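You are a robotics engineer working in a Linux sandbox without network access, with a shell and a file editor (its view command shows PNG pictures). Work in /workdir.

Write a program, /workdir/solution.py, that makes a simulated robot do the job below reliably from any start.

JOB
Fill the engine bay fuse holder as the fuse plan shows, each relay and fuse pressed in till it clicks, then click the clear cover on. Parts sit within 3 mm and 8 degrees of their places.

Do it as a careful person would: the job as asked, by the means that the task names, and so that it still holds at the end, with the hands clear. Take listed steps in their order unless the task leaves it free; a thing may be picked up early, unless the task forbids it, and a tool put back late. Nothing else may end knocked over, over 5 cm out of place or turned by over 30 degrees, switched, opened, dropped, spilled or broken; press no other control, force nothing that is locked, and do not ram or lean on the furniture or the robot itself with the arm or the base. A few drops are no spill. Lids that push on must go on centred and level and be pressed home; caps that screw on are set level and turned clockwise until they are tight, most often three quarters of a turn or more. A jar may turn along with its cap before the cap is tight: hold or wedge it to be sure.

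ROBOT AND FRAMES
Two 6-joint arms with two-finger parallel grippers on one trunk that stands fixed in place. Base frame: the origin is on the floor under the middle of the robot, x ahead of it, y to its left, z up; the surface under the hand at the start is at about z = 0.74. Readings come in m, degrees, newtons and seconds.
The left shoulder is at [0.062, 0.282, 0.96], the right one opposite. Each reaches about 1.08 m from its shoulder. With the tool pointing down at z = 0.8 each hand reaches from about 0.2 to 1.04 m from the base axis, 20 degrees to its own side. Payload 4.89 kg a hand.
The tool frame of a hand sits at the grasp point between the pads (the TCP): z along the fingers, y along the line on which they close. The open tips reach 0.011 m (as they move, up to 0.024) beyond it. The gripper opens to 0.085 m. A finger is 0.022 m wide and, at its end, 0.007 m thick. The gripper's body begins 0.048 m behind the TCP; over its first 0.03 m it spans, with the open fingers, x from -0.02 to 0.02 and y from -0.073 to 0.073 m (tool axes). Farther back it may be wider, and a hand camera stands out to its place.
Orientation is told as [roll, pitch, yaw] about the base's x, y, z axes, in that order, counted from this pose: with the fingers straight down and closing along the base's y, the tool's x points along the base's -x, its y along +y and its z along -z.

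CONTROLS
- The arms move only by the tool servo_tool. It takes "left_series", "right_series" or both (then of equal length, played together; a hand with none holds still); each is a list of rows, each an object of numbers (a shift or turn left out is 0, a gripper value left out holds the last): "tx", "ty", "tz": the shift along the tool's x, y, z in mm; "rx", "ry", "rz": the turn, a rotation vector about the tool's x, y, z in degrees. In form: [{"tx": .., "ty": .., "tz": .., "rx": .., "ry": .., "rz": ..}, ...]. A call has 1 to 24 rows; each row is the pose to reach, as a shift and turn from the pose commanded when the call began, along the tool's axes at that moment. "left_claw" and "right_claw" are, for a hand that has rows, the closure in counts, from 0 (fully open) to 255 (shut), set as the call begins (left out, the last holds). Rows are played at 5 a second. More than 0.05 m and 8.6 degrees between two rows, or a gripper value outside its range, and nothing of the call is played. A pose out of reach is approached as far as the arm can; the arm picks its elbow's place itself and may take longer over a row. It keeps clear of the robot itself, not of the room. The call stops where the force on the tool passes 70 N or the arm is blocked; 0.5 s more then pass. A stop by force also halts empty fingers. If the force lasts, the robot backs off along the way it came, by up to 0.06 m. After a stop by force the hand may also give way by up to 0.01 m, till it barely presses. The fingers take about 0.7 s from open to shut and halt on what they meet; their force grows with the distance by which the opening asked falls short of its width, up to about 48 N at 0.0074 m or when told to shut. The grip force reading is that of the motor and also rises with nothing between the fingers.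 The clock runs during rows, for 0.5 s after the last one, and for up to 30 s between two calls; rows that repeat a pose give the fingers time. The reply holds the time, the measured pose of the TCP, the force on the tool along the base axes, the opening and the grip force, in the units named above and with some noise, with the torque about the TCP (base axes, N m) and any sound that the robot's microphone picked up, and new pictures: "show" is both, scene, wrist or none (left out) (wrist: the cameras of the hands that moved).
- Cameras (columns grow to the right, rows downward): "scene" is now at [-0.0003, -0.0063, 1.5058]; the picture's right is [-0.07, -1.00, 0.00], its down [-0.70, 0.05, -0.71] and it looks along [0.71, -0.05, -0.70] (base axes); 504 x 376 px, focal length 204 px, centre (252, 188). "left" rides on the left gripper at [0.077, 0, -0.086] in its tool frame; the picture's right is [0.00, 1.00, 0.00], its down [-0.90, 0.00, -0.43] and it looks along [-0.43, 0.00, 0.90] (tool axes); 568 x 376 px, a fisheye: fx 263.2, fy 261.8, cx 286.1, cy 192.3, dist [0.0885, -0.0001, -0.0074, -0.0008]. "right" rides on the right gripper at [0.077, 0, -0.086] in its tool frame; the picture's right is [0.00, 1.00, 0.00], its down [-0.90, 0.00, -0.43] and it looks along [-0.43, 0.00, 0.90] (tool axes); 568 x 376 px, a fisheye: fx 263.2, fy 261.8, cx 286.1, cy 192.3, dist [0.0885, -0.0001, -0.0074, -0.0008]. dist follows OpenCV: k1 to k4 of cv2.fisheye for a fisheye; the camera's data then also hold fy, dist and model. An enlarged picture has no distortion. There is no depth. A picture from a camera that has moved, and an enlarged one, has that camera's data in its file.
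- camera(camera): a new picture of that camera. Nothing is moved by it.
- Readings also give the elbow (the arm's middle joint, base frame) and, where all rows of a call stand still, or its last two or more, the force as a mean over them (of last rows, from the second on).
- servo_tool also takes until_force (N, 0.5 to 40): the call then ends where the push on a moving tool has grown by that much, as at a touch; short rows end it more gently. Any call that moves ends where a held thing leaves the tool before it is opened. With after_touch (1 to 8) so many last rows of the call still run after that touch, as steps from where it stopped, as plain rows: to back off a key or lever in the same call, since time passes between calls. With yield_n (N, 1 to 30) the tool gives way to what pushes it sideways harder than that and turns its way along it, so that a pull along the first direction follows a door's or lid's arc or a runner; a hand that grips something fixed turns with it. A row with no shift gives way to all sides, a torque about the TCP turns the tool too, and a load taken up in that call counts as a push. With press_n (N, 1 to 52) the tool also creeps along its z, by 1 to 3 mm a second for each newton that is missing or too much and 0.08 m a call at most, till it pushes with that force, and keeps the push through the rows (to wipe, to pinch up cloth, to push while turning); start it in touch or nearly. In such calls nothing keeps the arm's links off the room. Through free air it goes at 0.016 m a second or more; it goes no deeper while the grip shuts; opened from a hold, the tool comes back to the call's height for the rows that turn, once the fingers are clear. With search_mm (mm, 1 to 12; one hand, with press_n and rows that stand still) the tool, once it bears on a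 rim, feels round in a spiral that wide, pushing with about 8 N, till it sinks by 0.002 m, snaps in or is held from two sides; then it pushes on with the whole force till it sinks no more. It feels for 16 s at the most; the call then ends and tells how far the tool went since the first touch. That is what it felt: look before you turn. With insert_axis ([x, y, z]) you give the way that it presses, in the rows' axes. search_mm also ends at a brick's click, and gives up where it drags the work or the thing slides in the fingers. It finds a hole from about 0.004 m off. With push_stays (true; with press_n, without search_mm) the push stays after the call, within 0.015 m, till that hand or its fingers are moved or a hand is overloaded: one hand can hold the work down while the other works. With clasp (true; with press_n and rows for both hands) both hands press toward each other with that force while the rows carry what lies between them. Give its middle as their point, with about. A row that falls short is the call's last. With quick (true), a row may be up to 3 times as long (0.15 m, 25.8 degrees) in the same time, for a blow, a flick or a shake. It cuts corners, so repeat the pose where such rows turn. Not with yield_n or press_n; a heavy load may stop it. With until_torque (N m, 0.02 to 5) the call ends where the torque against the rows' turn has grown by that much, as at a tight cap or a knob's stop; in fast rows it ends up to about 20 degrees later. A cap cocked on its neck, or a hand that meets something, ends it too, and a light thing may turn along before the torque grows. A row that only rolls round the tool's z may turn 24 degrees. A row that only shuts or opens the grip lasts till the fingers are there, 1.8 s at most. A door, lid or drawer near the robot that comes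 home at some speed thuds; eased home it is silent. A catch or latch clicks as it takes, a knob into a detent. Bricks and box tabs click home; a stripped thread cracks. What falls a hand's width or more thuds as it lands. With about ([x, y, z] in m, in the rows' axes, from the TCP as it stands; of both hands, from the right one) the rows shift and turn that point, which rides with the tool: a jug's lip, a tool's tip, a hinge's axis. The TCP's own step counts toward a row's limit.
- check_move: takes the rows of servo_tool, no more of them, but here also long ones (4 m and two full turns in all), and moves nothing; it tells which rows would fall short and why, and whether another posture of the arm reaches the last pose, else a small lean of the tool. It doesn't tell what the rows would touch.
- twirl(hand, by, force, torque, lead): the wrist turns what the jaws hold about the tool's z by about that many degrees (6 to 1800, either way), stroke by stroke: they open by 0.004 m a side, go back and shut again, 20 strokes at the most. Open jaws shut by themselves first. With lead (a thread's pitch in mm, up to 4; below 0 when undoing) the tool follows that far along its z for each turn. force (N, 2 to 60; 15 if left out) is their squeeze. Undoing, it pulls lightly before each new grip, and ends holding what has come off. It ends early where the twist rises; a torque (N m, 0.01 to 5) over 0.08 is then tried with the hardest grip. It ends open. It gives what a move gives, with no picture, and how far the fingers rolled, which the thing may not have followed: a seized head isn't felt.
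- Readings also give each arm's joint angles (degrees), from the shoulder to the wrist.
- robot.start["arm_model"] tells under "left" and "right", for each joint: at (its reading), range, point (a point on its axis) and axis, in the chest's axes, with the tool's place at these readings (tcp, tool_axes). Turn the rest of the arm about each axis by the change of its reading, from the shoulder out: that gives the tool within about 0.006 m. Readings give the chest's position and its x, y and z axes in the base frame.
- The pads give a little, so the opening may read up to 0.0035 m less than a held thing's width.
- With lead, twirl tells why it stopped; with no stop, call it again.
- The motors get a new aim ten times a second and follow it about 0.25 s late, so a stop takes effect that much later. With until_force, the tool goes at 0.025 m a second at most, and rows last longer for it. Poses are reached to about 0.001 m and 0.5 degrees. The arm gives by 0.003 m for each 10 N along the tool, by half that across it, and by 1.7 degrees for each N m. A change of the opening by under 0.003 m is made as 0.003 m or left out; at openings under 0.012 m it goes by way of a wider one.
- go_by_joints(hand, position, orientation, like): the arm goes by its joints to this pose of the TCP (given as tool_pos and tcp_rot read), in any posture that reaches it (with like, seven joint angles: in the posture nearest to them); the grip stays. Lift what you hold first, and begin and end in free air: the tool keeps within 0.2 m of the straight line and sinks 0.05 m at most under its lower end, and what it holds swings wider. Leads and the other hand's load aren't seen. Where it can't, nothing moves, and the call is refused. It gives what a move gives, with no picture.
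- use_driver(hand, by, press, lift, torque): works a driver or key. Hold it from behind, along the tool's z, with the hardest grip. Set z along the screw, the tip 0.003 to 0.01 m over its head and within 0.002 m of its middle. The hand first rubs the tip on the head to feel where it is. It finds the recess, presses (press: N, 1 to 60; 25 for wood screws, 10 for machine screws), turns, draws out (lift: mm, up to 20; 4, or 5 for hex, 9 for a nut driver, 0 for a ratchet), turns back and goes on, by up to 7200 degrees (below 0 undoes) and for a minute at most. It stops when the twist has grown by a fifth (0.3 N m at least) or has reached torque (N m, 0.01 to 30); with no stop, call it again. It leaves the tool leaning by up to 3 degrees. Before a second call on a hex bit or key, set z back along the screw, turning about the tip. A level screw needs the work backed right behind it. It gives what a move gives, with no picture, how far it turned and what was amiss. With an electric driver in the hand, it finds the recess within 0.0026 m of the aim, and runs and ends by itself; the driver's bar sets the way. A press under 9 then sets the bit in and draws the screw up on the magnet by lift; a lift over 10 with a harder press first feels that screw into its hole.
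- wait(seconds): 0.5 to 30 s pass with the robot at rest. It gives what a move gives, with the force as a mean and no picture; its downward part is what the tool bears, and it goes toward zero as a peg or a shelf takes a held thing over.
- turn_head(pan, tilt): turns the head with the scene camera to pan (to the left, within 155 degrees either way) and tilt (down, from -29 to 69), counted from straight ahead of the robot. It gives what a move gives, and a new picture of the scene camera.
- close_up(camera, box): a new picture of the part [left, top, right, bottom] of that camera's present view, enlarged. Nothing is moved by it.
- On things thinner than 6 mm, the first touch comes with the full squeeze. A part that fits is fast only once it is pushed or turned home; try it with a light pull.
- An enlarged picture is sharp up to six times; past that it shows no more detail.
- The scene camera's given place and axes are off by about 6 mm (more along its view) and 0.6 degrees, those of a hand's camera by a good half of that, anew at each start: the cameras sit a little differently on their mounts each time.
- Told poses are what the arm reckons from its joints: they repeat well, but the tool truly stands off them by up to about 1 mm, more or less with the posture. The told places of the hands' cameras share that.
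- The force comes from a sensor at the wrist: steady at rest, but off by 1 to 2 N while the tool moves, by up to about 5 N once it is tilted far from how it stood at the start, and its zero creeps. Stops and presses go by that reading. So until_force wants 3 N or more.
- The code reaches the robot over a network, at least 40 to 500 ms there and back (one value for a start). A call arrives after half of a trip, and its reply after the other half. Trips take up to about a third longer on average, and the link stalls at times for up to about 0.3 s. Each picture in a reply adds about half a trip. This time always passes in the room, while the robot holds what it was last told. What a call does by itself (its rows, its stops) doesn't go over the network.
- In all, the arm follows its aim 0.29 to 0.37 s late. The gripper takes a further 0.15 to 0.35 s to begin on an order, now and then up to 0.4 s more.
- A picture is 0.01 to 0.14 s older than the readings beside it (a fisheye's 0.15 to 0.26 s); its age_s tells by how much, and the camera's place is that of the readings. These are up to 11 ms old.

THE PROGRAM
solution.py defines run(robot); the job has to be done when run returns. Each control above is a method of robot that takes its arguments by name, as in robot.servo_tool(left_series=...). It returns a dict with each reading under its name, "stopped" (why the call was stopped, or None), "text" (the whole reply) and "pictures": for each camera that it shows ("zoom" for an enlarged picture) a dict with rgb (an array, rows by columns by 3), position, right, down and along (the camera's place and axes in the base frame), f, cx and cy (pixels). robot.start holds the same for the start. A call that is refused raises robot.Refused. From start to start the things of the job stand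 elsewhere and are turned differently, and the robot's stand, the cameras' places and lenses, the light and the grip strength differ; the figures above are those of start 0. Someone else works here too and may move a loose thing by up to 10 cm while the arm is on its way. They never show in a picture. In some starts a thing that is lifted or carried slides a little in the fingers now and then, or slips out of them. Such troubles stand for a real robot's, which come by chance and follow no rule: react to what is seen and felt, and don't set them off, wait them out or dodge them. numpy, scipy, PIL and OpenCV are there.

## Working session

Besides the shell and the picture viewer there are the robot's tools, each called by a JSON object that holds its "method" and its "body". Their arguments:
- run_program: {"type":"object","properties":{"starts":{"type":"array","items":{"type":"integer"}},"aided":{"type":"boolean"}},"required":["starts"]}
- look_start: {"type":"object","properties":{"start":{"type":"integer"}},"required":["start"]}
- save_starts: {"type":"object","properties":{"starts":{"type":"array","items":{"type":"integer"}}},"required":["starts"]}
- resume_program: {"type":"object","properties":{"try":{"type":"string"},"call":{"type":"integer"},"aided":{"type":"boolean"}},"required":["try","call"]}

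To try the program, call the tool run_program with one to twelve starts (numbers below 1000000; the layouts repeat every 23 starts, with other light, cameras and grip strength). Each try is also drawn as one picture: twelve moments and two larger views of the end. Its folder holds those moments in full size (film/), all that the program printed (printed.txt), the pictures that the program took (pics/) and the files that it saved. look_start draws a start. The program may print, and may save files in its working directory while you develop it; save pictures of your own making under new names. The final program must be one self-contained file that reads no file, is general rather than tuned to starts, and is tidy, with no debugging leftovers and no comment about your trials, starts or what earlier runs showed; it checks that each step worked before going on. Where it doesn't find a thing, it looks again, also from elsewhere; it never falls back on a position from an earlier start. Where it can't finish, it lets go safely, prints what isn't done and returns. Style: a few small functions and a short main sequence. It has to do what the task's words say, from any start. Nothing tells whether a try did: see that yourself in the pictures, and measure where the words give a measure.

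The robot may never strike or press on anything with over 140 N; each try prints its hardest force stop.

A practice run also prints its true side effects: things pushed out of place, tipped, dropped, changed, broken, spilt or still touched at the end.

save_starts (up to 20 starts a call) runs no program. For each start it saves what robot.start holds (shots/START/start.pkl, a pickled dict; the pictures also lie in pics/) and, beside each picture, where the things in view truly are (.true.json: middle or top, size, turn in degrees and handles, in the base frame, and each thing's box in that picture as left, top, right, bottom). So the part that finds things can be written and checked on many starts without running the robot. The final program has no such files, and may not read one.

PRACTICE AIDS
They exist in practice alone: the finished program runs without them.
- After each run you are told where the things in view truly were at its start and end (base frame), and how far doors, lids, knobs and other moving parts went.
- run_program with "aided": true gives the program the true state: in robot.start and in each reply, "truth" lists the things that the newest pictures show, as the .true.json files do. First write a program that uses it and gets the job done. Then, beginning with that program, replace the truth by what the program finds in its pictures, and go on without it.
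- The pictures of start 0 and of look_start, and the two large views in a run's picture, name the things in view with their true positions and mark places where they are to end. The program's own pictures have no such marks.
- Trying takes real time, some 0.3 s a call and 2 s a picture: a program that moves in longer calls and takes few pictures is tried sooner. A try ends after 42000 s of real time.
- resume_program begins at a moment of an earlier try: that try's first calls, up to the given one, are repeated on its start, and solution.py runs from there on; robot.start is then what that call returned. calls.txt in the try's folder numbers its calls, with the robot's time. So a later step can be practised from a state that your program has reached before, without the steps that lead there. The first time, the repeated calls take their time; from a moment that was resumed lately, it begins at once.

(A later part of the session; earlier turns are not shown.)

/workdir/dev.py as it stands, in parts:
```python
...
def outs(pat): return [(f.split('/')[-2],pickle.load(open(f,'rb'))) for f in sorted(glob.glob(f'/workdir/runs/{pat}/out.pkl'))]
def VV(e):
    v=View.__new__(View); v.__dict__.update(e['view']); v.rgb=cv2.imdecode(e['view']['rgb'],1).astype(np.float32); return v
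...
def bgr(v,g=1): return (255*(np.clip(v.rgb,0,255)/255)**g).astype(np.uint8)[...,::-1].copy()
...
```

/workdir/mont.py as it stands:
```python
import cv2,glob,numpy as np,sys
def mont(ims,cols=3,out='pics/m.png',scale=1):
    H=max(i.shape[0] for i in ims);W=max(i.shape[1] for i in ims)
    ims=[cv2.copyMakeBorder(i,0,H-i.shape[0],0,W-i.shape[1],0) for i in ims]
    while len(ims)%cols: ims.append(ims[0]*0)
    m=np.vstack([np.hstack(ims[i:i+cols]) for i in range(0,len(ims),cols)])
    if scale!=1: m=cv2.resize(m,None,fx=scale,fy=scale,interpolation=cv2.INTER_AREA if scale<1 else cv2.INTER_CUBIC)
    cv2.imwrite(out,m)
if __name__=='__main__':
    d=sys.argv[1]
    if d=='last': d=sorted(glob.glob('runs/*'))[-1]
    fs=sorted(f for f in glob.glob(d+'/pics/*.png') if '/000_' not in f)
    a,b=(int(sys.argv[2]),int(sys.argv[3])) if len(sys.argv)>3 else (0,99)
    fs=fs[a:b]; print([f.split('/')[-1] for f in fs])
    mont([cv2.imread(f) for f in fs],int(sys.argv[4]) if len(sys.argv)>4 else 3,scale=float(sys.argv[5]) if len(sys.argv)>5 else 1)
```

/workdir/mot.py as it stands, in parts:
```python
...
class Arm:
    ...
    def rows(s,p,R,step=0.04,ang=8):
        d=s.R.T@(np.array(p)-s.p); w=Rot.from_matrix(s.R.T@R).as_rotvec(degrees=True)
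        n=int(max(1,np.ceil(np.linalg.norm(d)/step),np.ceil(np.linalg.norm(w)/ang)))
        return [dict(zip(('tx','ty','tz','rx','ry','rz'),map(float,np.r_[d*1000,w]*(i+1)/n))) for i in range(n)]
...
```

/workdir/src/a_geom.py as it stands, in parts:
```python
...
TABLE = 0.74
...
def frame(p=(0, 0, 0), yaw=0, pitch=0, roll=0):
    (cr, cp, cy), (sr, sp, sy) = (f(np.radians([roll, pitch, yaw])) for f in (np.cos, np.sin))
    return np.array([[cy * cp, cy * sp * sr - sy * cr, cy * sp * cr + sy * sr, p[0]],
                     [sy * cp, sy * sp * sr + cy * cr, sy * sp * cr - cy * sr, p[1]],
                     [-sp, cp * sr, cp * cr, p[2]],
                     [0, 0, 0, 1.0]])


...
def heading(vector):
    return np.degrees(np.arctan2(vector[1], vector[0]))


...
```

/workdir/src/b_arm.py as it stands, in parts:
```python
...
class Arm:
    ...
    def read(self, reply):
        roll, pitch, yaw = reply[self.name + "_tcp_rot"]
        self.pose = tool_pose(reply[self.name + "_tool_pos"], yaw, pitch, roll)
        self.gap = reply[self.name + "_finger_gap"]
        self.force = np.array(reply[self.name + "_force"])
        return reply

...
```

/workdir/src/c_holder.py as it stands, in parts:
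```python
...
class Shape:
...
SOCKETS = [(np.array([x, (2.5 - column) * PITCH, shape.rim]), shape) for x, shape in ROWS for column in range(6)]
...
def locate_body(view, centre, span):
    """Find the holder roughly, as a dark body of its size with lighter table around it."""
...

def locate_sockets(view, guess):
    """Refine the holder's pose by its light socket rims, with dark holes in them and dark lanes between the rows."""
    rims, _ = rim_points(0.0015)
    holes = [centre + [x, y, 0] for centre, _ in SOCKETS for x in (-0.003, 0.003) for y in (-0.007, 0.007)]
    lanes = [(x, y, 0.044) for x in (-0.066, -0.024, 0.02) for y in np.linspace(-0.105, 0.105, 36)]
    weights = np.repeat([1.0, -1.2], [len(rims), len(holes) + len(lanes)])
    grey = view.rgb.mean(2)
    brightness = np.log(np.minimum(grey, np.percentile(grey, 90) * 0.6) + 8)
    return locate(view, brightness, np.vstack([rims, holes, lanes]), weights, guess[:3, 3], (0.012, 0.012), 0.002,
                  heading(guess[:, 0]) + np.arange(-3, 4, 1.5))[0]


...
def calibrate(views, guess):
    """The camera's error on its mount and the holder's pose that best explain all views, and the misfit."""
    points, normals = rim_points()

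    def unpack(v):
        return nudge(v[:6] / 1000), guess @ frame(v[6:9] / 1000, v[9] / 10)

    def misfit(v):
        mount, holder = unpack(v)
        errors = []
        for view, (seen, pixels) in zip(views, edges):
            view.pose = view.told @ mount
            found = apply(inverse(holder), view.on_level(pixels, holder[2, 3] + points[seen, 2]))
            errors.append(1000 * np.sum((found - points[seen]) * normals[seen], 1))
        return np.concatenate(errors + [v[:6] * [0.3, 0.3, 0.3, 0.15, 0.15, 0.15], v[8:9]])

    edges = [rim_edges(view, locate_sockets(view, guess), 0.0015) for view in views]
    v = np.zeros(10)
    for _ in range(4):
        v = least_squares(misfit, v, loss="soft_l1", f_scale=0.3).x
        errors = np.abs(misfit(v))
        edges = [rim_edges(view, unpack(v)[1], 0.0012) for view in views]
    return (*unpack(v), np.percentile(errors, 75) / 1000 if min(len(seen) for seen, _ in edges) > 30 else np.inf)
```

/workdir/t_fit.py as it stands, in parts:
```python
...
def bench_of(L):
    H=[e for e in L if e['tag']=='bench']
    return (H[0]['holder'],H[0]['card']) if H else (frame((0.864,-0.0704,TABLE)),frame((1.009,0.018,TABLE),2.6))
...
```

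```bash
cd /workdir; cat src/g_work.py src/x_aided.py src/y_collect.py; cat dev.py
```

```text
# ---------------------------------------------------------------- moving things

def travel(bench, arm, goal, gap=None, load=(), but=None):
    """Go over everything to a pose, by way of the free front of the table where the straight way is barred."""
    start, end = aloft(arm.aim, load), aloft(goal, load)
    front = [frame((bench.holder[0, 3] - 0.16 - pose[0, 3], 0, 0.03)) @ pose for pose in (start, end)]
    upright = [tool_pose(pose[:3, 3], heading(pose[:3, 1]) - 90) for pose in front]
    solids, obstacles = np.array([*hand_boxes(gap or arm.gap), *load]), bench.obstacles(but)
    for way in ([], front, upright):
        stops = [start, *way, end]
        path = [pose for a, b in zip(stops, stops[1:]) for pose in arm.line(a, b)]
        if arm.reaches(path) and clearance(np.array(path)[:, None] @ solids, obstacles) > 0.003:
            break
    else:
        raise Blocked("no free way")
    arm.go(arm.line(arm.aim, start, 0.02) + [start] + path + [end] + arm.line(end, goal, 0.02) + [goal] * 2, gap)
    if distance(arm.pose, goal) > 0.001 or angle(arm.pose, goal) > 0.6:
        arm.aim = arm.pose
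        arm.go([goal] * 3)


def park(bench, arm):
    home = tool_pose((0.45, arm.side * 0.55, 1.02))
    if distance(arm.pose, home) > 0.02:
        travel(bench, arm, home)


def use(bench, arm):
    for other in bench.arms:
        if other is not arm:
            park(bench, other)


def lower(arm, goal):
    """Go gently toward a pose, and tell whether something was touched on the way."""
    return bool(arm.play(arm.line(arm.aim, goal, 0.0015) + [goal], until_force=5)["stopped"])


def press(arm, forces, **options):
    """Push straight down, harder and harder, and tell whether it clicked."""
    for force in forces:
        down = (arm.aim[:3, :3].T @ -UP).tolist()
        if "snap" in arm.play([arm.aim] * 6, press_n=force, insert_axis=down, **options)["text"]:
            return True
    return False


def let_go(arm, gap):
    arm.play([arm.aim] * 2, gap)
    arm.play(arm.line(arm.aim, arm.aim @ BACK, 0.012))


def pick(bench, move):
    """Look once more from close by and grip the thing; False if it lies otherwise than was planned for."""
    arm, thing = move.arm, move.thing
    planned = thing.pose
    travel(bench, arm, planned @ move.grip @ BACK, move.width + SLACK)
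    inspect(bench, arm, thing)
    if distance(thing.pose, planned) > 0.004 or angle(thing.pose, planned) > 8:
        return False
    tool = thing.pose @ move.grip
    way = arm.line(arm.aim, tool @ frame((0, 0, -0.035)), 0.005) + arm.line(tool @ frame((0, 0, -0.035)), tool, 0.005)
    if arm.play(way + [tool], until_force=7)["stopped"]:
        raise Blocked(f"the fingers met something at the {thing}")
    offset = inverse(thing.pose) @ arm.pose
    move.grip = move.grip @ frame((inverse(move.grip) @ offset)[:3, 3] * [1, 0, 1])
    arm.play([tool] * 2, gap=0)
    check_hold(move)
    return True


def check_hold(move):
    if abs(move.arm.gap - move.width) > 0.0038:
        raise Blocked(f"the {move.thing} is not in the fingers")


def carry(bench, move, height):
    travel(bench, move.arm, raised(move.goal @ move.grip, height), load=move.load, but=move.thing)
    check_hold(move)


def set_down(bench, move):
    carry(bench, move, 0.008)
    lower(move.arm, raised(move.goal @ move.grip, -0.002))
    move.thing.pose = move.goal
    let_go(move.arm, move.width + SLACK)


def short_of_home(move):
    return (move.arm.pose @ inverse(move.grip))[2, 3] - move.goal[2, 3]


def insert(bench, move):
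    """Put the thing into its seat and press it home, in the fingers or else with the fingertips."""
    arm, depth = move.arm, move.thing.shape.depth
    carry(bench, move, depth + 0.008)
    lower(arm, move.goal @ move.grip)
    note('low', short_of_home(move))
    clicked = press(arm, (14,))
    note('p14', short_of_home(move), clicked)
    if not clicked and short_of_home(move) > depth - 0.003:
        clicked = press(arm, (14,), search_mm=4)
        note('search', short_of_home(move), clicked)
        if not clicked and short_of_home(move) > depth - 0.003:
            raise Blocked(f"the {move.thing} does not enter its seat")
    clicked = clicked or press(arm, (24, 34, 44))
    note('end', short_of_home(move), clicked)
    let_go(arm, move.width + SLACK)
    bench.loose.remove(move.thing)
    move.thing.pose, bench.seated[move.seat] = move.goal, move.thing

import pickle
LOG=[]; LAST={}; LINE=[]
def note(*a): LINE.append(' '.join(f'{1000*x:.1f}' if isinstance(x,float) else str(x) for x in a))
class Tap:
    def __init__(s,r): s.r=r; s.start=r.start; s.Refused=r.Refused; s.n=0
    def __getattr__(s,k):
        def f(**kw):
            rep=getattr(s.r,k)(**kw); s.n+=1
            if 'truth' in rep and rep.get('pictures'): LAST['truth']=rep['truth']
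            LAST['rep']=rep
            return rep
        return f
def keep(tag,view,arm=None,**kw):
    d=dict(vars(view)); d['rgb']=cv2.imencode('.png',view.rgb.astype(np.uint8))[1]
    LOG.append(dict(tag=tag,view=d,truth=LAST.get('truth'),arm=arm and arm.name,tool=arm and arm.pose,gap=arm and arm.gap,**kw))
def things_of(truth):
    out=[]
    for o in truth:
        if 'relay' in o['name'] or 'cartridge' in o['name']:
            out.append(Thing(o['name'].split()[0],frame(o['centre'],o['yaw'],0,o.get('tilt',0))))
    return out
def inspect(bench,arm,thing):
    v=arm.look(apply(thing.boxes(0.022)[0],CORNERS))
    keep('inspect',v,arm,colour=thing.colour,pose=thing.pose)
    c=[t for t in things_of(LAST['truth']) if t.colour==thing.colour]
    if not c: raise Blocked('not seen')
    t=min(c,key=lambda t:distance(t.pose,thing.pose))
    note('seen',distance(t.pose,thing.pose),round(angle(t.pose,thing.pose)))
    thing.pose=t.pose
def survey(bench):
    bench.loose=[]
    for a in bench.arms:
        use(bench,a)
        for x,y in ((0.1,0.14),(0.1,0.44),(-0.14,0.44),(-0.14,0.14)):
            t=apply(bench.holder,[x,a.side*y,0])
            travel(bench,a,viewpoints(a,t,0,0.42)[0])
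            keep('survey',a.look(apply(a.pose@a.lens,[(-.55,-.95,1),(.55,.1,1)])),a)
            for t in things_of(LAST['truth']):
                if t.pose[2,3]<0.77 and all(distance(t.pose,u.pose)>0.01 for u in bench.loose): bench.loose.append(t)
    print('survey',len(bench.loose))
def setup(bench):
    robot=bench.robot
    bench.holder=frame((0.87,0,TABLE)); bench.card=frame((1.05,0,TABLE))
    for a in bench.arms: park(bench,a)
    wide=robot.turn_head(pan=0,tilt=36)['pictures']['scene']
    v=zoom(robot,'scene',wide,apply(box((0.75,1.15),(-0.35,0.4),(0.74,0.95)),CORNERS)); keep('scene',v)
    bench.holder,s=locate_holder(v,np.array([0.87,0.03,TABLE]),(0.12,0.3),0.005,np.arange(-12,13,3))
    bench.card,s2=locate_card(v,bench.holder[:3,3]+[0.18,0,0])
    for a in bench.arms:
        use(bench,a); views=[]
        for yaw,reach,lean in ((0,0.24,15),(90,0.2,0),(-90,0.2,0),(0,0.17,35)):
            travel(bench,a,viewpoints(a,apply(bench.holder,[0,a.side*0.03,0.047]),yaw,reach,range(lean,55,5))[0])
            views.append(a.look(apply(a.pose@a.lens,[(-.5,-.6,1),(.5,.2,1)]))); keep('cal',views[-1],a)
        a.mount,a.holder,e=calibrate(views,bench.holder)
        print(a.name,a.holder[:3,3].round(4),round(heading(a.holder[:,0]),2),round(e*1000,2))
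        a.holder[2,3]=TABLE
    bench.holder=a.holder
    bench.wanted='black black grey orange grey orange red green blue yellow pink blue green pink red yellow pink green'.split()
def work(bench):
    setup(bench); survey(bench)
    fails=0
    for i in range(90):
        move=next_move(bench,bench.loose)
        if not move: break
        del LINE[:]
        note(bench.robot.n,move.arm.name[0],move.thing.colour,'I%d'%move.seat if move.seat is not None else 'S' if abs(move.goal[2,2]-move.thing.pose[2,2])<.1 else 'T',round(np.degrees(np.arccos(-(move.thing.pose@move.grip)[2,2]))))
        try:
            use(bench,move.arm)
            if pick(bench,move):
                (set_down if move.seat is None else insert)(bench,move)
            print(' | '.join(LINE))
        except Blocked as e:
            print(' | '.join(LINE),'BLOCKED',e,LAST['rep']['text'][:200] if 'held up' in str(e) else '')
            fails+=1
            if fails>3: break
            let_go(move.arm,move.width+SLACK); survey(bench)
    print('left over',[(t.colour,t.pose[:2,3].round(3)) for t in bench.loose])
    for a in bench.arms: park(bench,a)
def run(robot):
    try: work(Bench(Tap(robot)))
    finally: pickle.dump(LOG,open('out.pkl','wb'))
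def run(robot):
    bench=Bench(Tap(robot))
    try:
        setup(bench)
        for a in bench.arms: park(bench,a)
        wide=robot.start['pictures']['scene']
        wide=bench.robot.camera(camera='scene')['pictures']['scene']
        keep('table',zoom(bench.robot,'scene',wide,apply(bench.holder@box(BENCH_X,BENCH_Y,(0,0.1)),CORNERS)))
        keep('half',zoom(bench.robot,'scene',wide,apply(bench.holder@box((-0.25,0.3),(-0.61,0),(0,0.1)),CORNERS)))
        survey(bench)
        rng=np.random.default_rng(int(abs(bench.holder[1,3])*1e4))
        pool=[t for t in bench.loose if t.colour in('grey','black')]
        rest=[t for t in bench.loose if t not in pool]
        pool+=[rest[i] for i in rng.permutation(len(rest))[:5]]
        for t in sorted(pool,key=lambda t:t.pose[1,3]):
            if t.pose[0,3]>0.8 and t.pose[1,3]<bench.holder[1,3]: continue
            true=t.pose
            if rng.random()<0.4: t.pose=t.pose@frame(pitch=180)
            m=next_move(bench,[t])
            if m:
                try:
                    use(bench,m.arm); travel(bench,m.arm,t.pose@m.grip@BACK,m.width+SLACK)
                    keep('inspect',m.arm.look(apply(t.boxes(0.022)[0],CORNERS)),m.arm,colour=t.colour,pose=t.pose)
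                except Blocked as e: print(e)
            else: print('no move',t,t.pose[:2,3])
            t.pose=true
        LOG.append(dict(tag='bench',holder=bench.holder,card=bench.card,arms={a.name:(a.mount,a.holder) for a in bench.arms}))
    finally: pickle.dump(LOG,open('out.pkl','wb'))
import glob,pickle,sys,time,os
src=''.join(open(f).read() for f in sorted(glob.glob('/workdir/src/[a-w]_*.py')))
exec(compile(src,'sol','exec'))
from mont import mont
def V(d):
    v=View.__new__(View); v.__dict__.update(d); v.rgb=v.rgb.astype(np.float32); return v
def outs(pat): return [(f.split('/')[-2],pickle.load(open(f,'rb'))) for f in sorted(glob.glob(f'/workdir/runs/{pat}/out.pkl'))]
def VV(e):
    v=View.__new__(View); v.__dict__.update(e['view']); v.rgb=cv2.imdecode(e['view']['rgb'],1).astype(np.float32); return v
def things_of(truth):
    return [Thing(o['name'].split()[0],frame(o['centre'],o['yaw'],0,o.get('tilt',0))) for o in truth or [] if 'relay' in o['name'] or 'cartridge' in o['name']]
def bgr(v,g=1): return (255*(np.clip(v.rgb,0,255)/255)**g).astype(np.uint8)[...,::-1].copy()
def draw(im,v,b,col=(0,255,255)):
    p=v.project(apply(b,CORNERS))
    for i in range(8):
        for j in range(i):
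            if np.abs(CORNERS[i]-CORNERS[j]).sum()==2: cv2.line(im,tuple((p[i]*16).astype(int)),tuple((p[j]*16).astype(int)),col,1,cv2.LINE_AA,4)
```

```bash
cd /workdir; cat t_id.py t_card.py t_cal.py mont.py; ls shots; ls runs/015_start1 runs/012_start0; ls runs/012_start0/film
```

```text
from t_fit import *
R=collections.defaultdict(list); bad=[]; t0=time.time(); N=0
for n,L in outs(sys.argv[2] if len(sys.argv)>2 else '01[25]*'):
    H,C=bench_of(L)
    for e in L:
        if e['tag']!=sys.argv[1]: continue
        v=VV(e); hid=hidden_of(v,e,H,C)
        tone=against_table(v,~hid); M=colour_masks(tone); tone[hid]=np.nan
        T=[t for t in things_of(e['truth']) if 0.7<t.pose[2,3]<0.77]
        if e['tag']=='inspect': T=[t for t in T if t.colour==e['colour'] and distance(t.pose,e['pose'])<0.01]
        O={c:patches(v,M[c]&~hid) for c in {t.colour for t in T}}
        for t in T:
            c=v.project(t.pose[:3,3])
            if c.min()<30 or c.max()>538 or hid[int(c[1]),int(c[0])]: continue
            os_=O[t.colour]; o=min(os_,key=lambda o:np.linalg.norm(o[0]-c)) if os_ else None
            res='miss'; p=t.pose; s=0
            if o and np.linalg.norm(o[0]-c)<60:
                f,s=identify(v,tone,*o,t.colour,[]); p=f.pose; N+=1
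                bd=distance(p@body(t.shape),t.pose@body(t.shape))
                res='ok' if angle(p,t.pose)<8 and bd<0.003 else 'att' if abs(p[2,:3]@t.pose[2,:3])<.5 else 'far' if bd>0.003 else 'flip' if abs(p[:3,2]@t.pose[:3,2])>.98 else 'yaw'
                if res=='flip' and p[:3,2]@t.pose[:3,2]>0: res='ysign'
            R[t.colour,res].append(s)
            if res!='ok' and (res!='flip' or e['tag']=='inspect'):
                im=bgr(v); draw(im,v,p@body(t.shape)); cv2.line(im,*[tuple(q.astype(int)) for q in v.project(apply(p,[(0,0,0),(0,0,.03)]))],(255,0,255))
                r=50 if e['tag']=='survey' else 200
                im=cv2.resize(cv2.getRectSubPix(im,(2*r,2*r),tuple(c)),(250,250))
                cv2.putText(im,f'{n[-1]} {res} {s:.2f} {p[2,:3].round()}',(2,14),0,0.45,(255,255,255)); bad.append(im)
print('; '.join(f'{k[0]} {k[1]} {len(a)} {min(a):.2f}' for k,a in sorted(R.items())))
print(len(bad),(time.time()-t0)/N); bad and mont(bad[:28],7)
from t_fit import *
ims=[]
for n,L in outs('01[25]*'):
    H,C=bench_of(L)
    v=VV([e for e in L if e['tag']=='scene'][0])
    H0,s=locate_body(v,np.array([0.87,0.03,TABLE]),(0.12,0.3))
    C0,s2=locate_card(v,H0[:3,3]+[0.18,0,0],(0.15,0.3),0.008,np.arange(-28,29,4))
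    sv=[VV(e) for e in L if e['tag']=='survey']
    R=[locate_card(sv[i],C0[:3,3],(0.028,0.024),0.004,heading(C0[:,0])+np.array([-2,0,2])) for i in (0,4)]
    B=[locate_body(sv[i],H0[:3,3],(0.06,0.06)) for i in (0,4)]
    f=lambda c,q:f'{c[0,3]:.3f} {c[1,3]:.3f} {heading(c[:,0]):.1f} ({q:.2f})'
    print(n[-6:],'H',f(H0,s),'|',f(*B[0]),'|',f(*B[1]),'\n       C',f(C0,s2),'|',f(*R[0]),'|',f(*R[1]))
    if n[-1] in '026':
      for w,h,c in ((v,H0,C0),(sv[0],B[0][0],R[0][0]),(sv[4],B[1][0],R[1][0])):
        im=bgr(w)
        draw(im,w,c@CARD_LEAN@box((0,0),(-.21,.21),(0,.297)))
        draw(im,w,h@HOLDER[0])
        for p in w.project(apply(c,np.concatenate([cell_frames(0.0165),cell_frames(0.0255)]).reshape(-1,3))): cv2.circle(im,tuple(p.round().astype(int)),1,(255,0,255),-1)
        ims.append(cv2.resize(im,None,fx=568/im.shape[1],fy=568/im.shape[1]))
mont(ims,3)
from dev import *
for n,o in outs(sys.argv[1]):
    t=time.time()
    H,s=locate_holder(V(o['scene']),np.array([0.87,0.03,TABLE]),(0.12,0.3),0.005,np.arange(-12,13,3))
    print(n,H[:2,3].round(3),round(heading(H[:,0]),1),round(s,3),round(time.time()-t,1))
    for a,(vs,m,h) in o['cal'].items():
        vs=[V(v) for v in vs]; t=time.time()
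        for v in vs: v.pose=v.told
        m,hh,e=calibrate(vs,H)
        print('  ',a[0],(m[:3,3]*1000).round(1),Rotation.from_matrix(m[:3,:3]).as_rotvec(degrees=True).round(2),hh[:3,3].round(4),round(heading(hh[:,0]),2),round(e*1000,2),[len(rim_edges(v,hh,0.0012)[0]) for v in vs],round(time.time()-t,1))
import cv2,glob,numpy as np,sys
def mont(ims,cols=3,out='pics/m.png',scale=1):
    H=max(i.shape[0] for i in ims);W=max(i.shape[1] for i in ims)
    ims=[cv2.copyMakeBorder(i,0,H-i.shape[0],0,W-i.shape[1],0) for i in ims]
    while len(ims)%cols: ims.append(ims[0]*0)
    m=np.vstack([np.hstack(ims[i:i+cols]) for i in range(0,len(ims),cols)])
    if scale!=1: m=cv2.resize(m,None,fx=scale,fy=scale,interpolation=cv2.INTER_AREA if scale<1 else cv2.INTER_CUBIC)
    cv2.imwrite(out,m)
if __name__=='__main__':
    d=sys.argv[1]
    if d=='last': d=sorted(glob.glob('runs/*'))[-1]
    fs=sorted(f for f in glob.glob(d+'/pics/*.png') if '/000_' not in f)
    a,b=(int(sys.argv[2]),int(sys.argv[3])) if len(sys.argv)>3 else (0,99)
    fs=fs[a:b]; print([f.split('/')[-1] for f in fs])
    mont([cv2.imread(f) for f in fs],int(sys.argv[4]) if len(sys.argv)>4 else 3,scale=float(sys.argv[5]) if len(sys.argv)>5 else 1)
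0
1
10
11
2
3
4
5
6
7
8
9
runs/012_start0:
calls.txt
film
film.png
out.pkl
pics
printed.txt
solution.py

runs/015_start1:
calls.txt
film
film.png
out.pkl
pics
printed.txt
solution.py
00_0s.png
01_41s.png
02_80s.png
03_148s.png
04_214s.png
05_311s.png
06_440s.png
07_620s.png
08_805s.png
09_991s.png
10_1163s.png
11_1328s.png
```

View /workdir/start0/pics/000_scene.png

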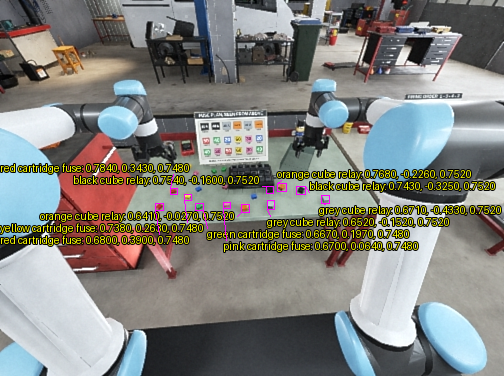

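```bash
cd /workdir; cat t_fit.py; cat > t_show.py <<'EOF'
from dev import *
n,L=outs(sys.argv[1])[0]
ims=[bgr(VV(e)) for e in L if e['tag'] in sys.argv[2].split(',')]
print([i.shape for i in ims])
mont(ims[:int(sys.argv[4]) if len(sys.argv)>4 else 12],int(sys.argv[3]))
EOF
python t_show.py 015_start2 scene,table,half,survey 3
```

```text
from dev import *
import collections
R=collections.defaultdict(list); bad=[]
def bench_of(L):
    H=[e for e in L if e['tag']=='bench']
    return (H[0]['holder'],H[0]['card']) if H else (frame((0.864,-0.0704,TABLE)),frame((1.009,0.018,TABLE),2.6))
def hidden_of(v,e,H,C):
    hid=v.covered([*(H@HOLDER),*(C@CARD),*(e['tool']@hand_boxes(round(e['gap'],3))[4:])])
    return hid|~v.covered([H@box(BENCH_X,BENCH_Y,(0,0))]) if False else hid|~ontable(v,H)
def ontable(v,H):
    pix=np.moveaxis(np.indices(v.rgb.shape[:2])[::-1],0,-1)
    w=apply(inverse(H),v.on_level(pix,TABLE))
    return (w[...,0]>BENCH_X[0]+0.004)&(w[...,0]<BENCH_X[1]+0.03)&(np.abs(w[...,1])<BENCH_Y[1])
if __name__=='__main__':
  for n,L in outs('01[25]*'):
    H,C=bench_of(L)
    for e in L:
        if e['tag']!=sys.argv[1]: continue
        v=VV(e); hid=hidden_of(v,e,H,C)
        tone=against_table(v,~hid); M=colour_masks(tone); tone[hid]=np.nan
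        T=[t for t in things_of(e['truth']) if 0.7<t.pose[2,3]<0.77]
        if e['tag']=='inspect': T=[t for t in T if t.colour==e['colour'] and distance(t.pose,e['pose'])<0.01]
        O={c:patches(v,M[c]&~hid) for c in {t.colour for t in T}}
        for t in T:
            c=v.project(t.pose[:3,3])
            if c.min()<30 or c.max()>538 or hid[int(c[1]),int(c[0])]: continue
            os_=O[t.colour]; o=min(os_,key=lambda o:np.linalg.norm(o[0]-c)) if os_ else None
            err=None
            if o and np.linalg.norm(o[0]-c)<60:
                b=t.pose@body(t.shape,0.0002); p=t.pose.copy(); p[:3,3]+=v.on_level(o[0],b[2,3])-b[:3,3]
                p=frame(p[:3,3],7)@frame(-p[:3,3])@p
                d,m0=match(v,tone,o[1],p@body(t.shape,0.0002),0.0075,0.0015,np.arange(-40,41,10)); p=d@p
                d,m=match(v,tone,o[1],p@body(t.shape,0.0002),0.0015,0.00075,(-3,0,3)); p=d@p; m/=1000
                err=(*(1000*(inverse(t.pose)@p)[:3,3]),angle(p,t.pose),m*1000)
                R[t.colour,'up' if t.pose[2,2]>.5 else 'lie'].append(err)
            if err is None or np.linalg.norm(err[:3])>float(sys.argv[2]) or err[3]>4:
                im=bgr(v); draw(im,v,(p if err else t.pose)@body(t.shape))
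                cv2.drawContours(im,cv2.findContours((M[t.colour]&~hid).astype(np.uint8),1,1)[0],-1,(255,0,255),1)
                cv2.drawContours(im,cv2.findContours((hid).astype(np.uint8),1,1)[0],-1,(255,0,0),1)
                r=60 if e['tag']=='survey' else 200
                im=cv2.resize(cv2.getRectSubPix(im,(2*r,2*r),tuple(c)),(300,300))
                cv2.putText(im,n[-1]+' '+(str(np.round(err,1)) if err else 'miss'),(2,14),0,0.45,(255,255,255)); bad.append(im)
  np.set_printoptions(precision=2,suppress=True)
  for k,a in sorted(R.items()): a=np.array(a); print(k,len(a),'mean',a.mean(0),'sd',a.std(0),'max',np.abs(a).max(0))
  print(len(bad)); bad and mont(bad[:24],6)
[(376, 504, 3), (376, 504, 3), (376, 504, 3), (568, 568, 3), (568, 568, 3), (568, 568, 3), (568, 568, 3), (568, 568, 3), (568, 568, 3), (568, 568, 3), (568, 568, 3)]
```

View /workdir/pics/m.png

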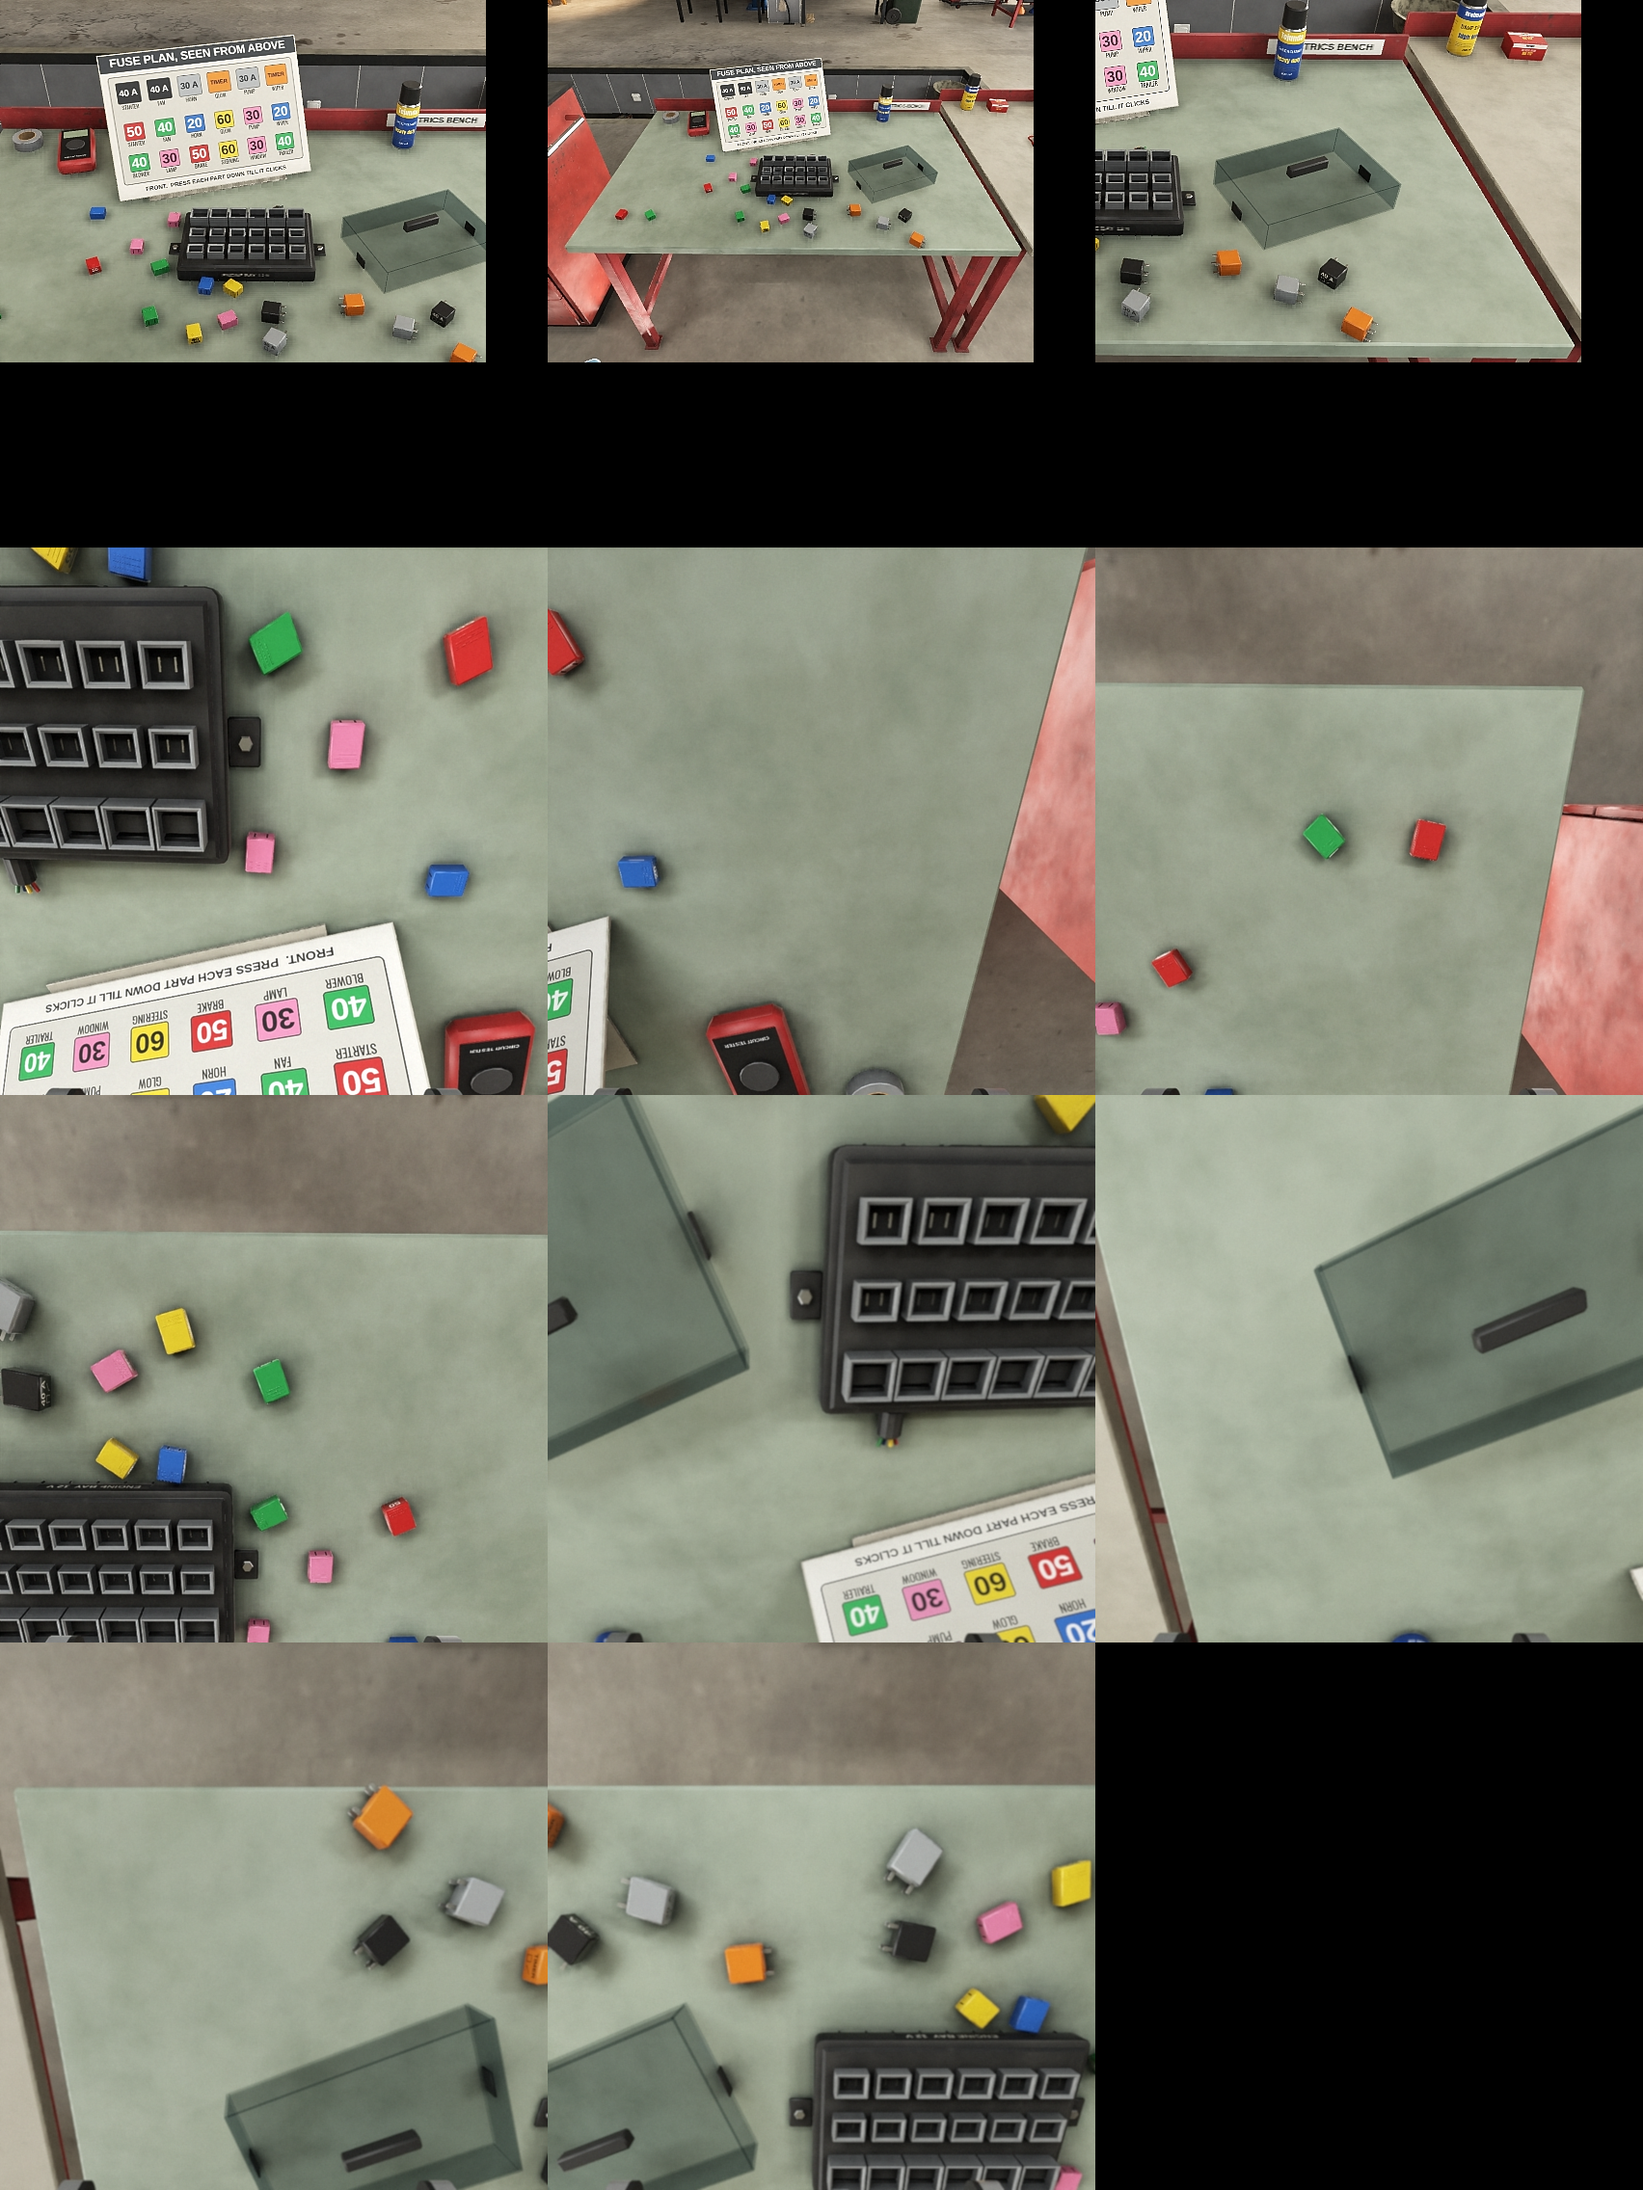

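```bash
cd /workdir; python - <<'EOF'
import re
p='src/c_holder.py'; s=open(p).read()
s=s.replace('''def locate_sockets(view, guess):
    """Refine the holder's pose by its light socket rims, with dark holes in them and dark lanes between the rows."""''','''def locate_sockets(view, guess, span, turn):
    """Find the holder near a guess by its light socket rims, with dark holes in them and dark lanes between the rows."""''')
s=s.replace('''guess[:3, 3], (0.012, 0.012), 0.002,
                  heading(guess[:, 0]) + np.arange(-3, 4, 1.5))[0]''','''guess[:3, 3], (span, span), 0.002,
                  heading(guess[:, 0]) + np.arange(-turn, turn + 1, 1.5))[0]''')
s=s.replace("locate_sockets(view, guess), 0.0015)","locate_sockets(view, guess, 0.012, 3), 0.0015)")
s=s.replace('''    return (*unpack(v), np.percentile(errors, 75) / 1000 if min(len(seen) for seen, _ in edges) > 30 else np.inf)''',
'''    found = sum(np.bincount(seen, minlength=len(points)) for seen, _ in edges).reshape(len(SOCKETS), -1).sum(1)
    global DBG; DBG=found
    return (*unpack(v), np.percentile(errors, 75) / 1000 if found.min() > 5 else np.inf)''')
open(p,'w').write(s)
EOF
cat > t_cal.py <<'EOF'
from t_fit import *
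import dev
for n,L in outs('01[25]*'):
    H,C=bench_of(L)
    if n[-1]=='6': H=frame((0.864,0.03,TABLE))
    sc=VV([e for e in L if e['tag']=='scene'][0])
    H0,s=locate_body(sc,np.array([0.87,0.03,TABLE]),(0.12,0.3))
    sv=[VV(e) for e in L if e['tag']=='survey']
    t=time.time()
    print(n[-1],'true',H[:2,3].round(3),[ (h[:2,3].round(3).tolist(),round(heading(h[:,0]),1)) for h in [H0]+[locate_sockets(v,H0,0.05,12) for v in (sc,sv[0],sv[3],sv[4],sv[7])]],round(time.time()-t,1))
    for a in ('left','right'):
        vs=[VV(e) for e in L if e['tag']=='cal' and e['arm']==a]
        for off in (0,0.0364,-0.0364) if n[-1] in '06' else (0,):
            for v in vs: v.pose=v.told
            m,h,e=calibrate(vs,H@frame((0,off,0))); print('   ',a[0],off,round(e*1000,2),dev.DBG.tolist())
EOF
python t_cal.py
```

```text
0 true [ 0.864 -0.07 ] [([0.838, -0.061], np.float64(-0.1)), ([0.853, -0.062], np.float64(-0.0)), ([0.864, -0.071], np.float64(0.1)), ([0.863, -0.07], np.float64(-0.1)), ([0.863, -0.071], np.float64(-0.0)), ([0.862, -0.072], np.float64(0.1))] 3.9
    l 0 inf [16, 21, 21, 16, 13, 2, 33, 27, 30, 25, 16, 4, 33, 27, 30, 27, 16, 4]
    l 0.0364 inf [0, 16, 21, 21, 16, 11, 0, 33, 27, 30, 24, 16, 0, 33, 27, 30, 27, 16]
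    l -0.0364 inf [21, 21, 17, 13, 2, 0, 27, 30, 25, 16, 4, 0, 27, 30, 27, 16, 4, 0]
    r 0 0.33 [7, 12, 21, 18, 26, 8, 15, 21, 33, 30, 39, 20, 9, 15, 27, 24, 33, 14]
    r 0.0364 inf [0, 7, 12, 21, 18, 26, 0, 15, 21, 33, 30, 39, 0, 8, 15, 27, 24, 33]
    r -0.0364 inf [12, 21, 18, 26, 8, 0, 21, 33, 30, 39, 20, 0, 15, 27, 24, 33, 14, 0]
1 true [0.863 0.03 ] [([0.843, 0.037], np.float64(5.7)), ([0.852, 0.04], np.float64(1.0)), ([0.864, 0.066], np.float64(0.1)), ([0.863, 0.03], np.float64(0.0)), ([0.862, 0.029], np.float64(0.3)), ([0.861, 0.03], np.float64(0.1))] 3.3
    l 0 inf [18, 24, 21, 16, 13, 2, 27, 33, 30, 23, 17, 10, 24, 30, 27, 18, 9, 3]
    r 0 inf [2, 12, 21, 18, 28, 8, 13, 18, 30, 27, 36, 19, 6, 15, 27, 24, 33, 13]
2 true [0.864 0.03 ] [([0.848, 0.029], np.float64(-2.9)), ([0.846, 0.027], np.float64(-0.5)), ([0.864, 0.067], np.float64(-0.1)), ([0.863, 0.03], np.float64(-0.1)), ([0.864, 0.029], np.float64(0.2)), ([0.863, 0.029], np.float64(-0.0))] 3.2
    l 0 inf [11, 26, 18, 22, 13, 2, 20, 33, 24, 24, 18, 8, 17, 33, 24, 24, 14, 4]
    r 0 inf [2, 12, 15, 21, 22, 14, 10, 18, 24, 24, 27, 24, 7, 14, 24, 24, 27, 23]
3 true [0.864 0.08 ] [([0.831, 0.068], np.float64(-3.1)), ([0.847, 0.072], np.float64(-0.1)), ([0.863, 0.081], np.float64(-0.0)), ([0.863, 0.117], np.float64(-0.1)), ([0.864, 0.042], np.float64(-0.1)), ([0.863, 0.078], np.float64(-0.0))] 3.3
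    l 0 inf [8, 26, 18, 21, 13, 3, 19, 33, 24, 27, 18, 9, 15, 33, 24, 27, 14, 5]
    r 0 inf [2, 12, 14, 21, 23, 14, 6, 17, 20, 27, 27, 27, 7, 16, 23, 30, 30, 27]
4 true [ 0.865 -0.07 ] [([0.845, -0.068], np.float64(7.7)), ([0.854, -0.07], np.float64(-0.6)), ([0.865, -0.069], np.float64(0.2)), ([0.864, -0.07], np.float64(0.0)), ([0.863, -0.07], np.float64(-0.1)), ([0.863, -0.07], np.float64(-0.0))] 3.5
    l 0 inf [15, 21, 18, 17, 13, 1, 26, 30, 27, 27, 16, 4, 22, 30, 27, 27, 16, 6]
    r 0 inf [4, 12, 15, 21, 28, 7, 11, 21, 27, 33, 39, 22, 4, 14, 21, 27, 33, 15]
5 true [0.864 0.08 ] [([0.852, 0.078], np.float64(0.2)), ([0.859, 0.079], np.float64(0.5)), ([0.862, 0.08], np.float64(0.2)), ([0.862, 0.081], np.float64(0.3)), ([0.863, 0.043], np.float64(0.3)), ([0.862, 0.08], np.float64(0.3))] 3.5
    l 0 inf [9, 26, 18, 22, 13, 2, 25, 39, 30, 30, 18, 10, 17, 33, 24, 23, 12, 3]
    r 0 inf [3, 12, 18, 21, 24, 17, 7, 18, 24, 27, 27, 25, 4, 14, 24, 27, 27, 22]
6 true [0.864 0.03 ] [([0.859, 0.028], np.float64(-1.8)), ([0.865, 0.027], np.float64(-0.7)), ([0.865, 0.03], np.float64(0.3)), ([0.863, 0.067], np.float64(0.2)), ([0.863, 0.029], np.float64(0.6)), ([0.862, 0.03], np.float64(0.4))] 3.6
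    l 0 inf [25, 19, 24, 16, 9, 1, 39, 30, 33, 19, 11, 4, 33, 24, 27, 13, 5, 2]
    l 0.0364 inf [0, 25, 19, 24, 16, 9, 0, 39, 30, 33, 19, 11, 0, 33, 24, 27, 13, 6]
    l -0.0364 inf [19, 22, 16, 9, 1, 0, 30, 33, 19, 11, 4, 0, 24, 27, 13, 7, 2, 0]
    r 0 0.32 [6, 17, 24, 24, 23, 9, 16, 21, 27, 27, 19, 9, 12, 20, 26, 27, 16, 8]
    r 0.0364 inf [0, 6, 17, 24, 24, 23, 0, 16, 21, 27, 27, 22, 2, 12, 20, 26, 26, 19]
    r -0.0364 inf [17, 24, 24, 23, 9, 0, 21, 27, 27, 19, 9, 0, 20, 26, 27, 16, 8, 0]
```

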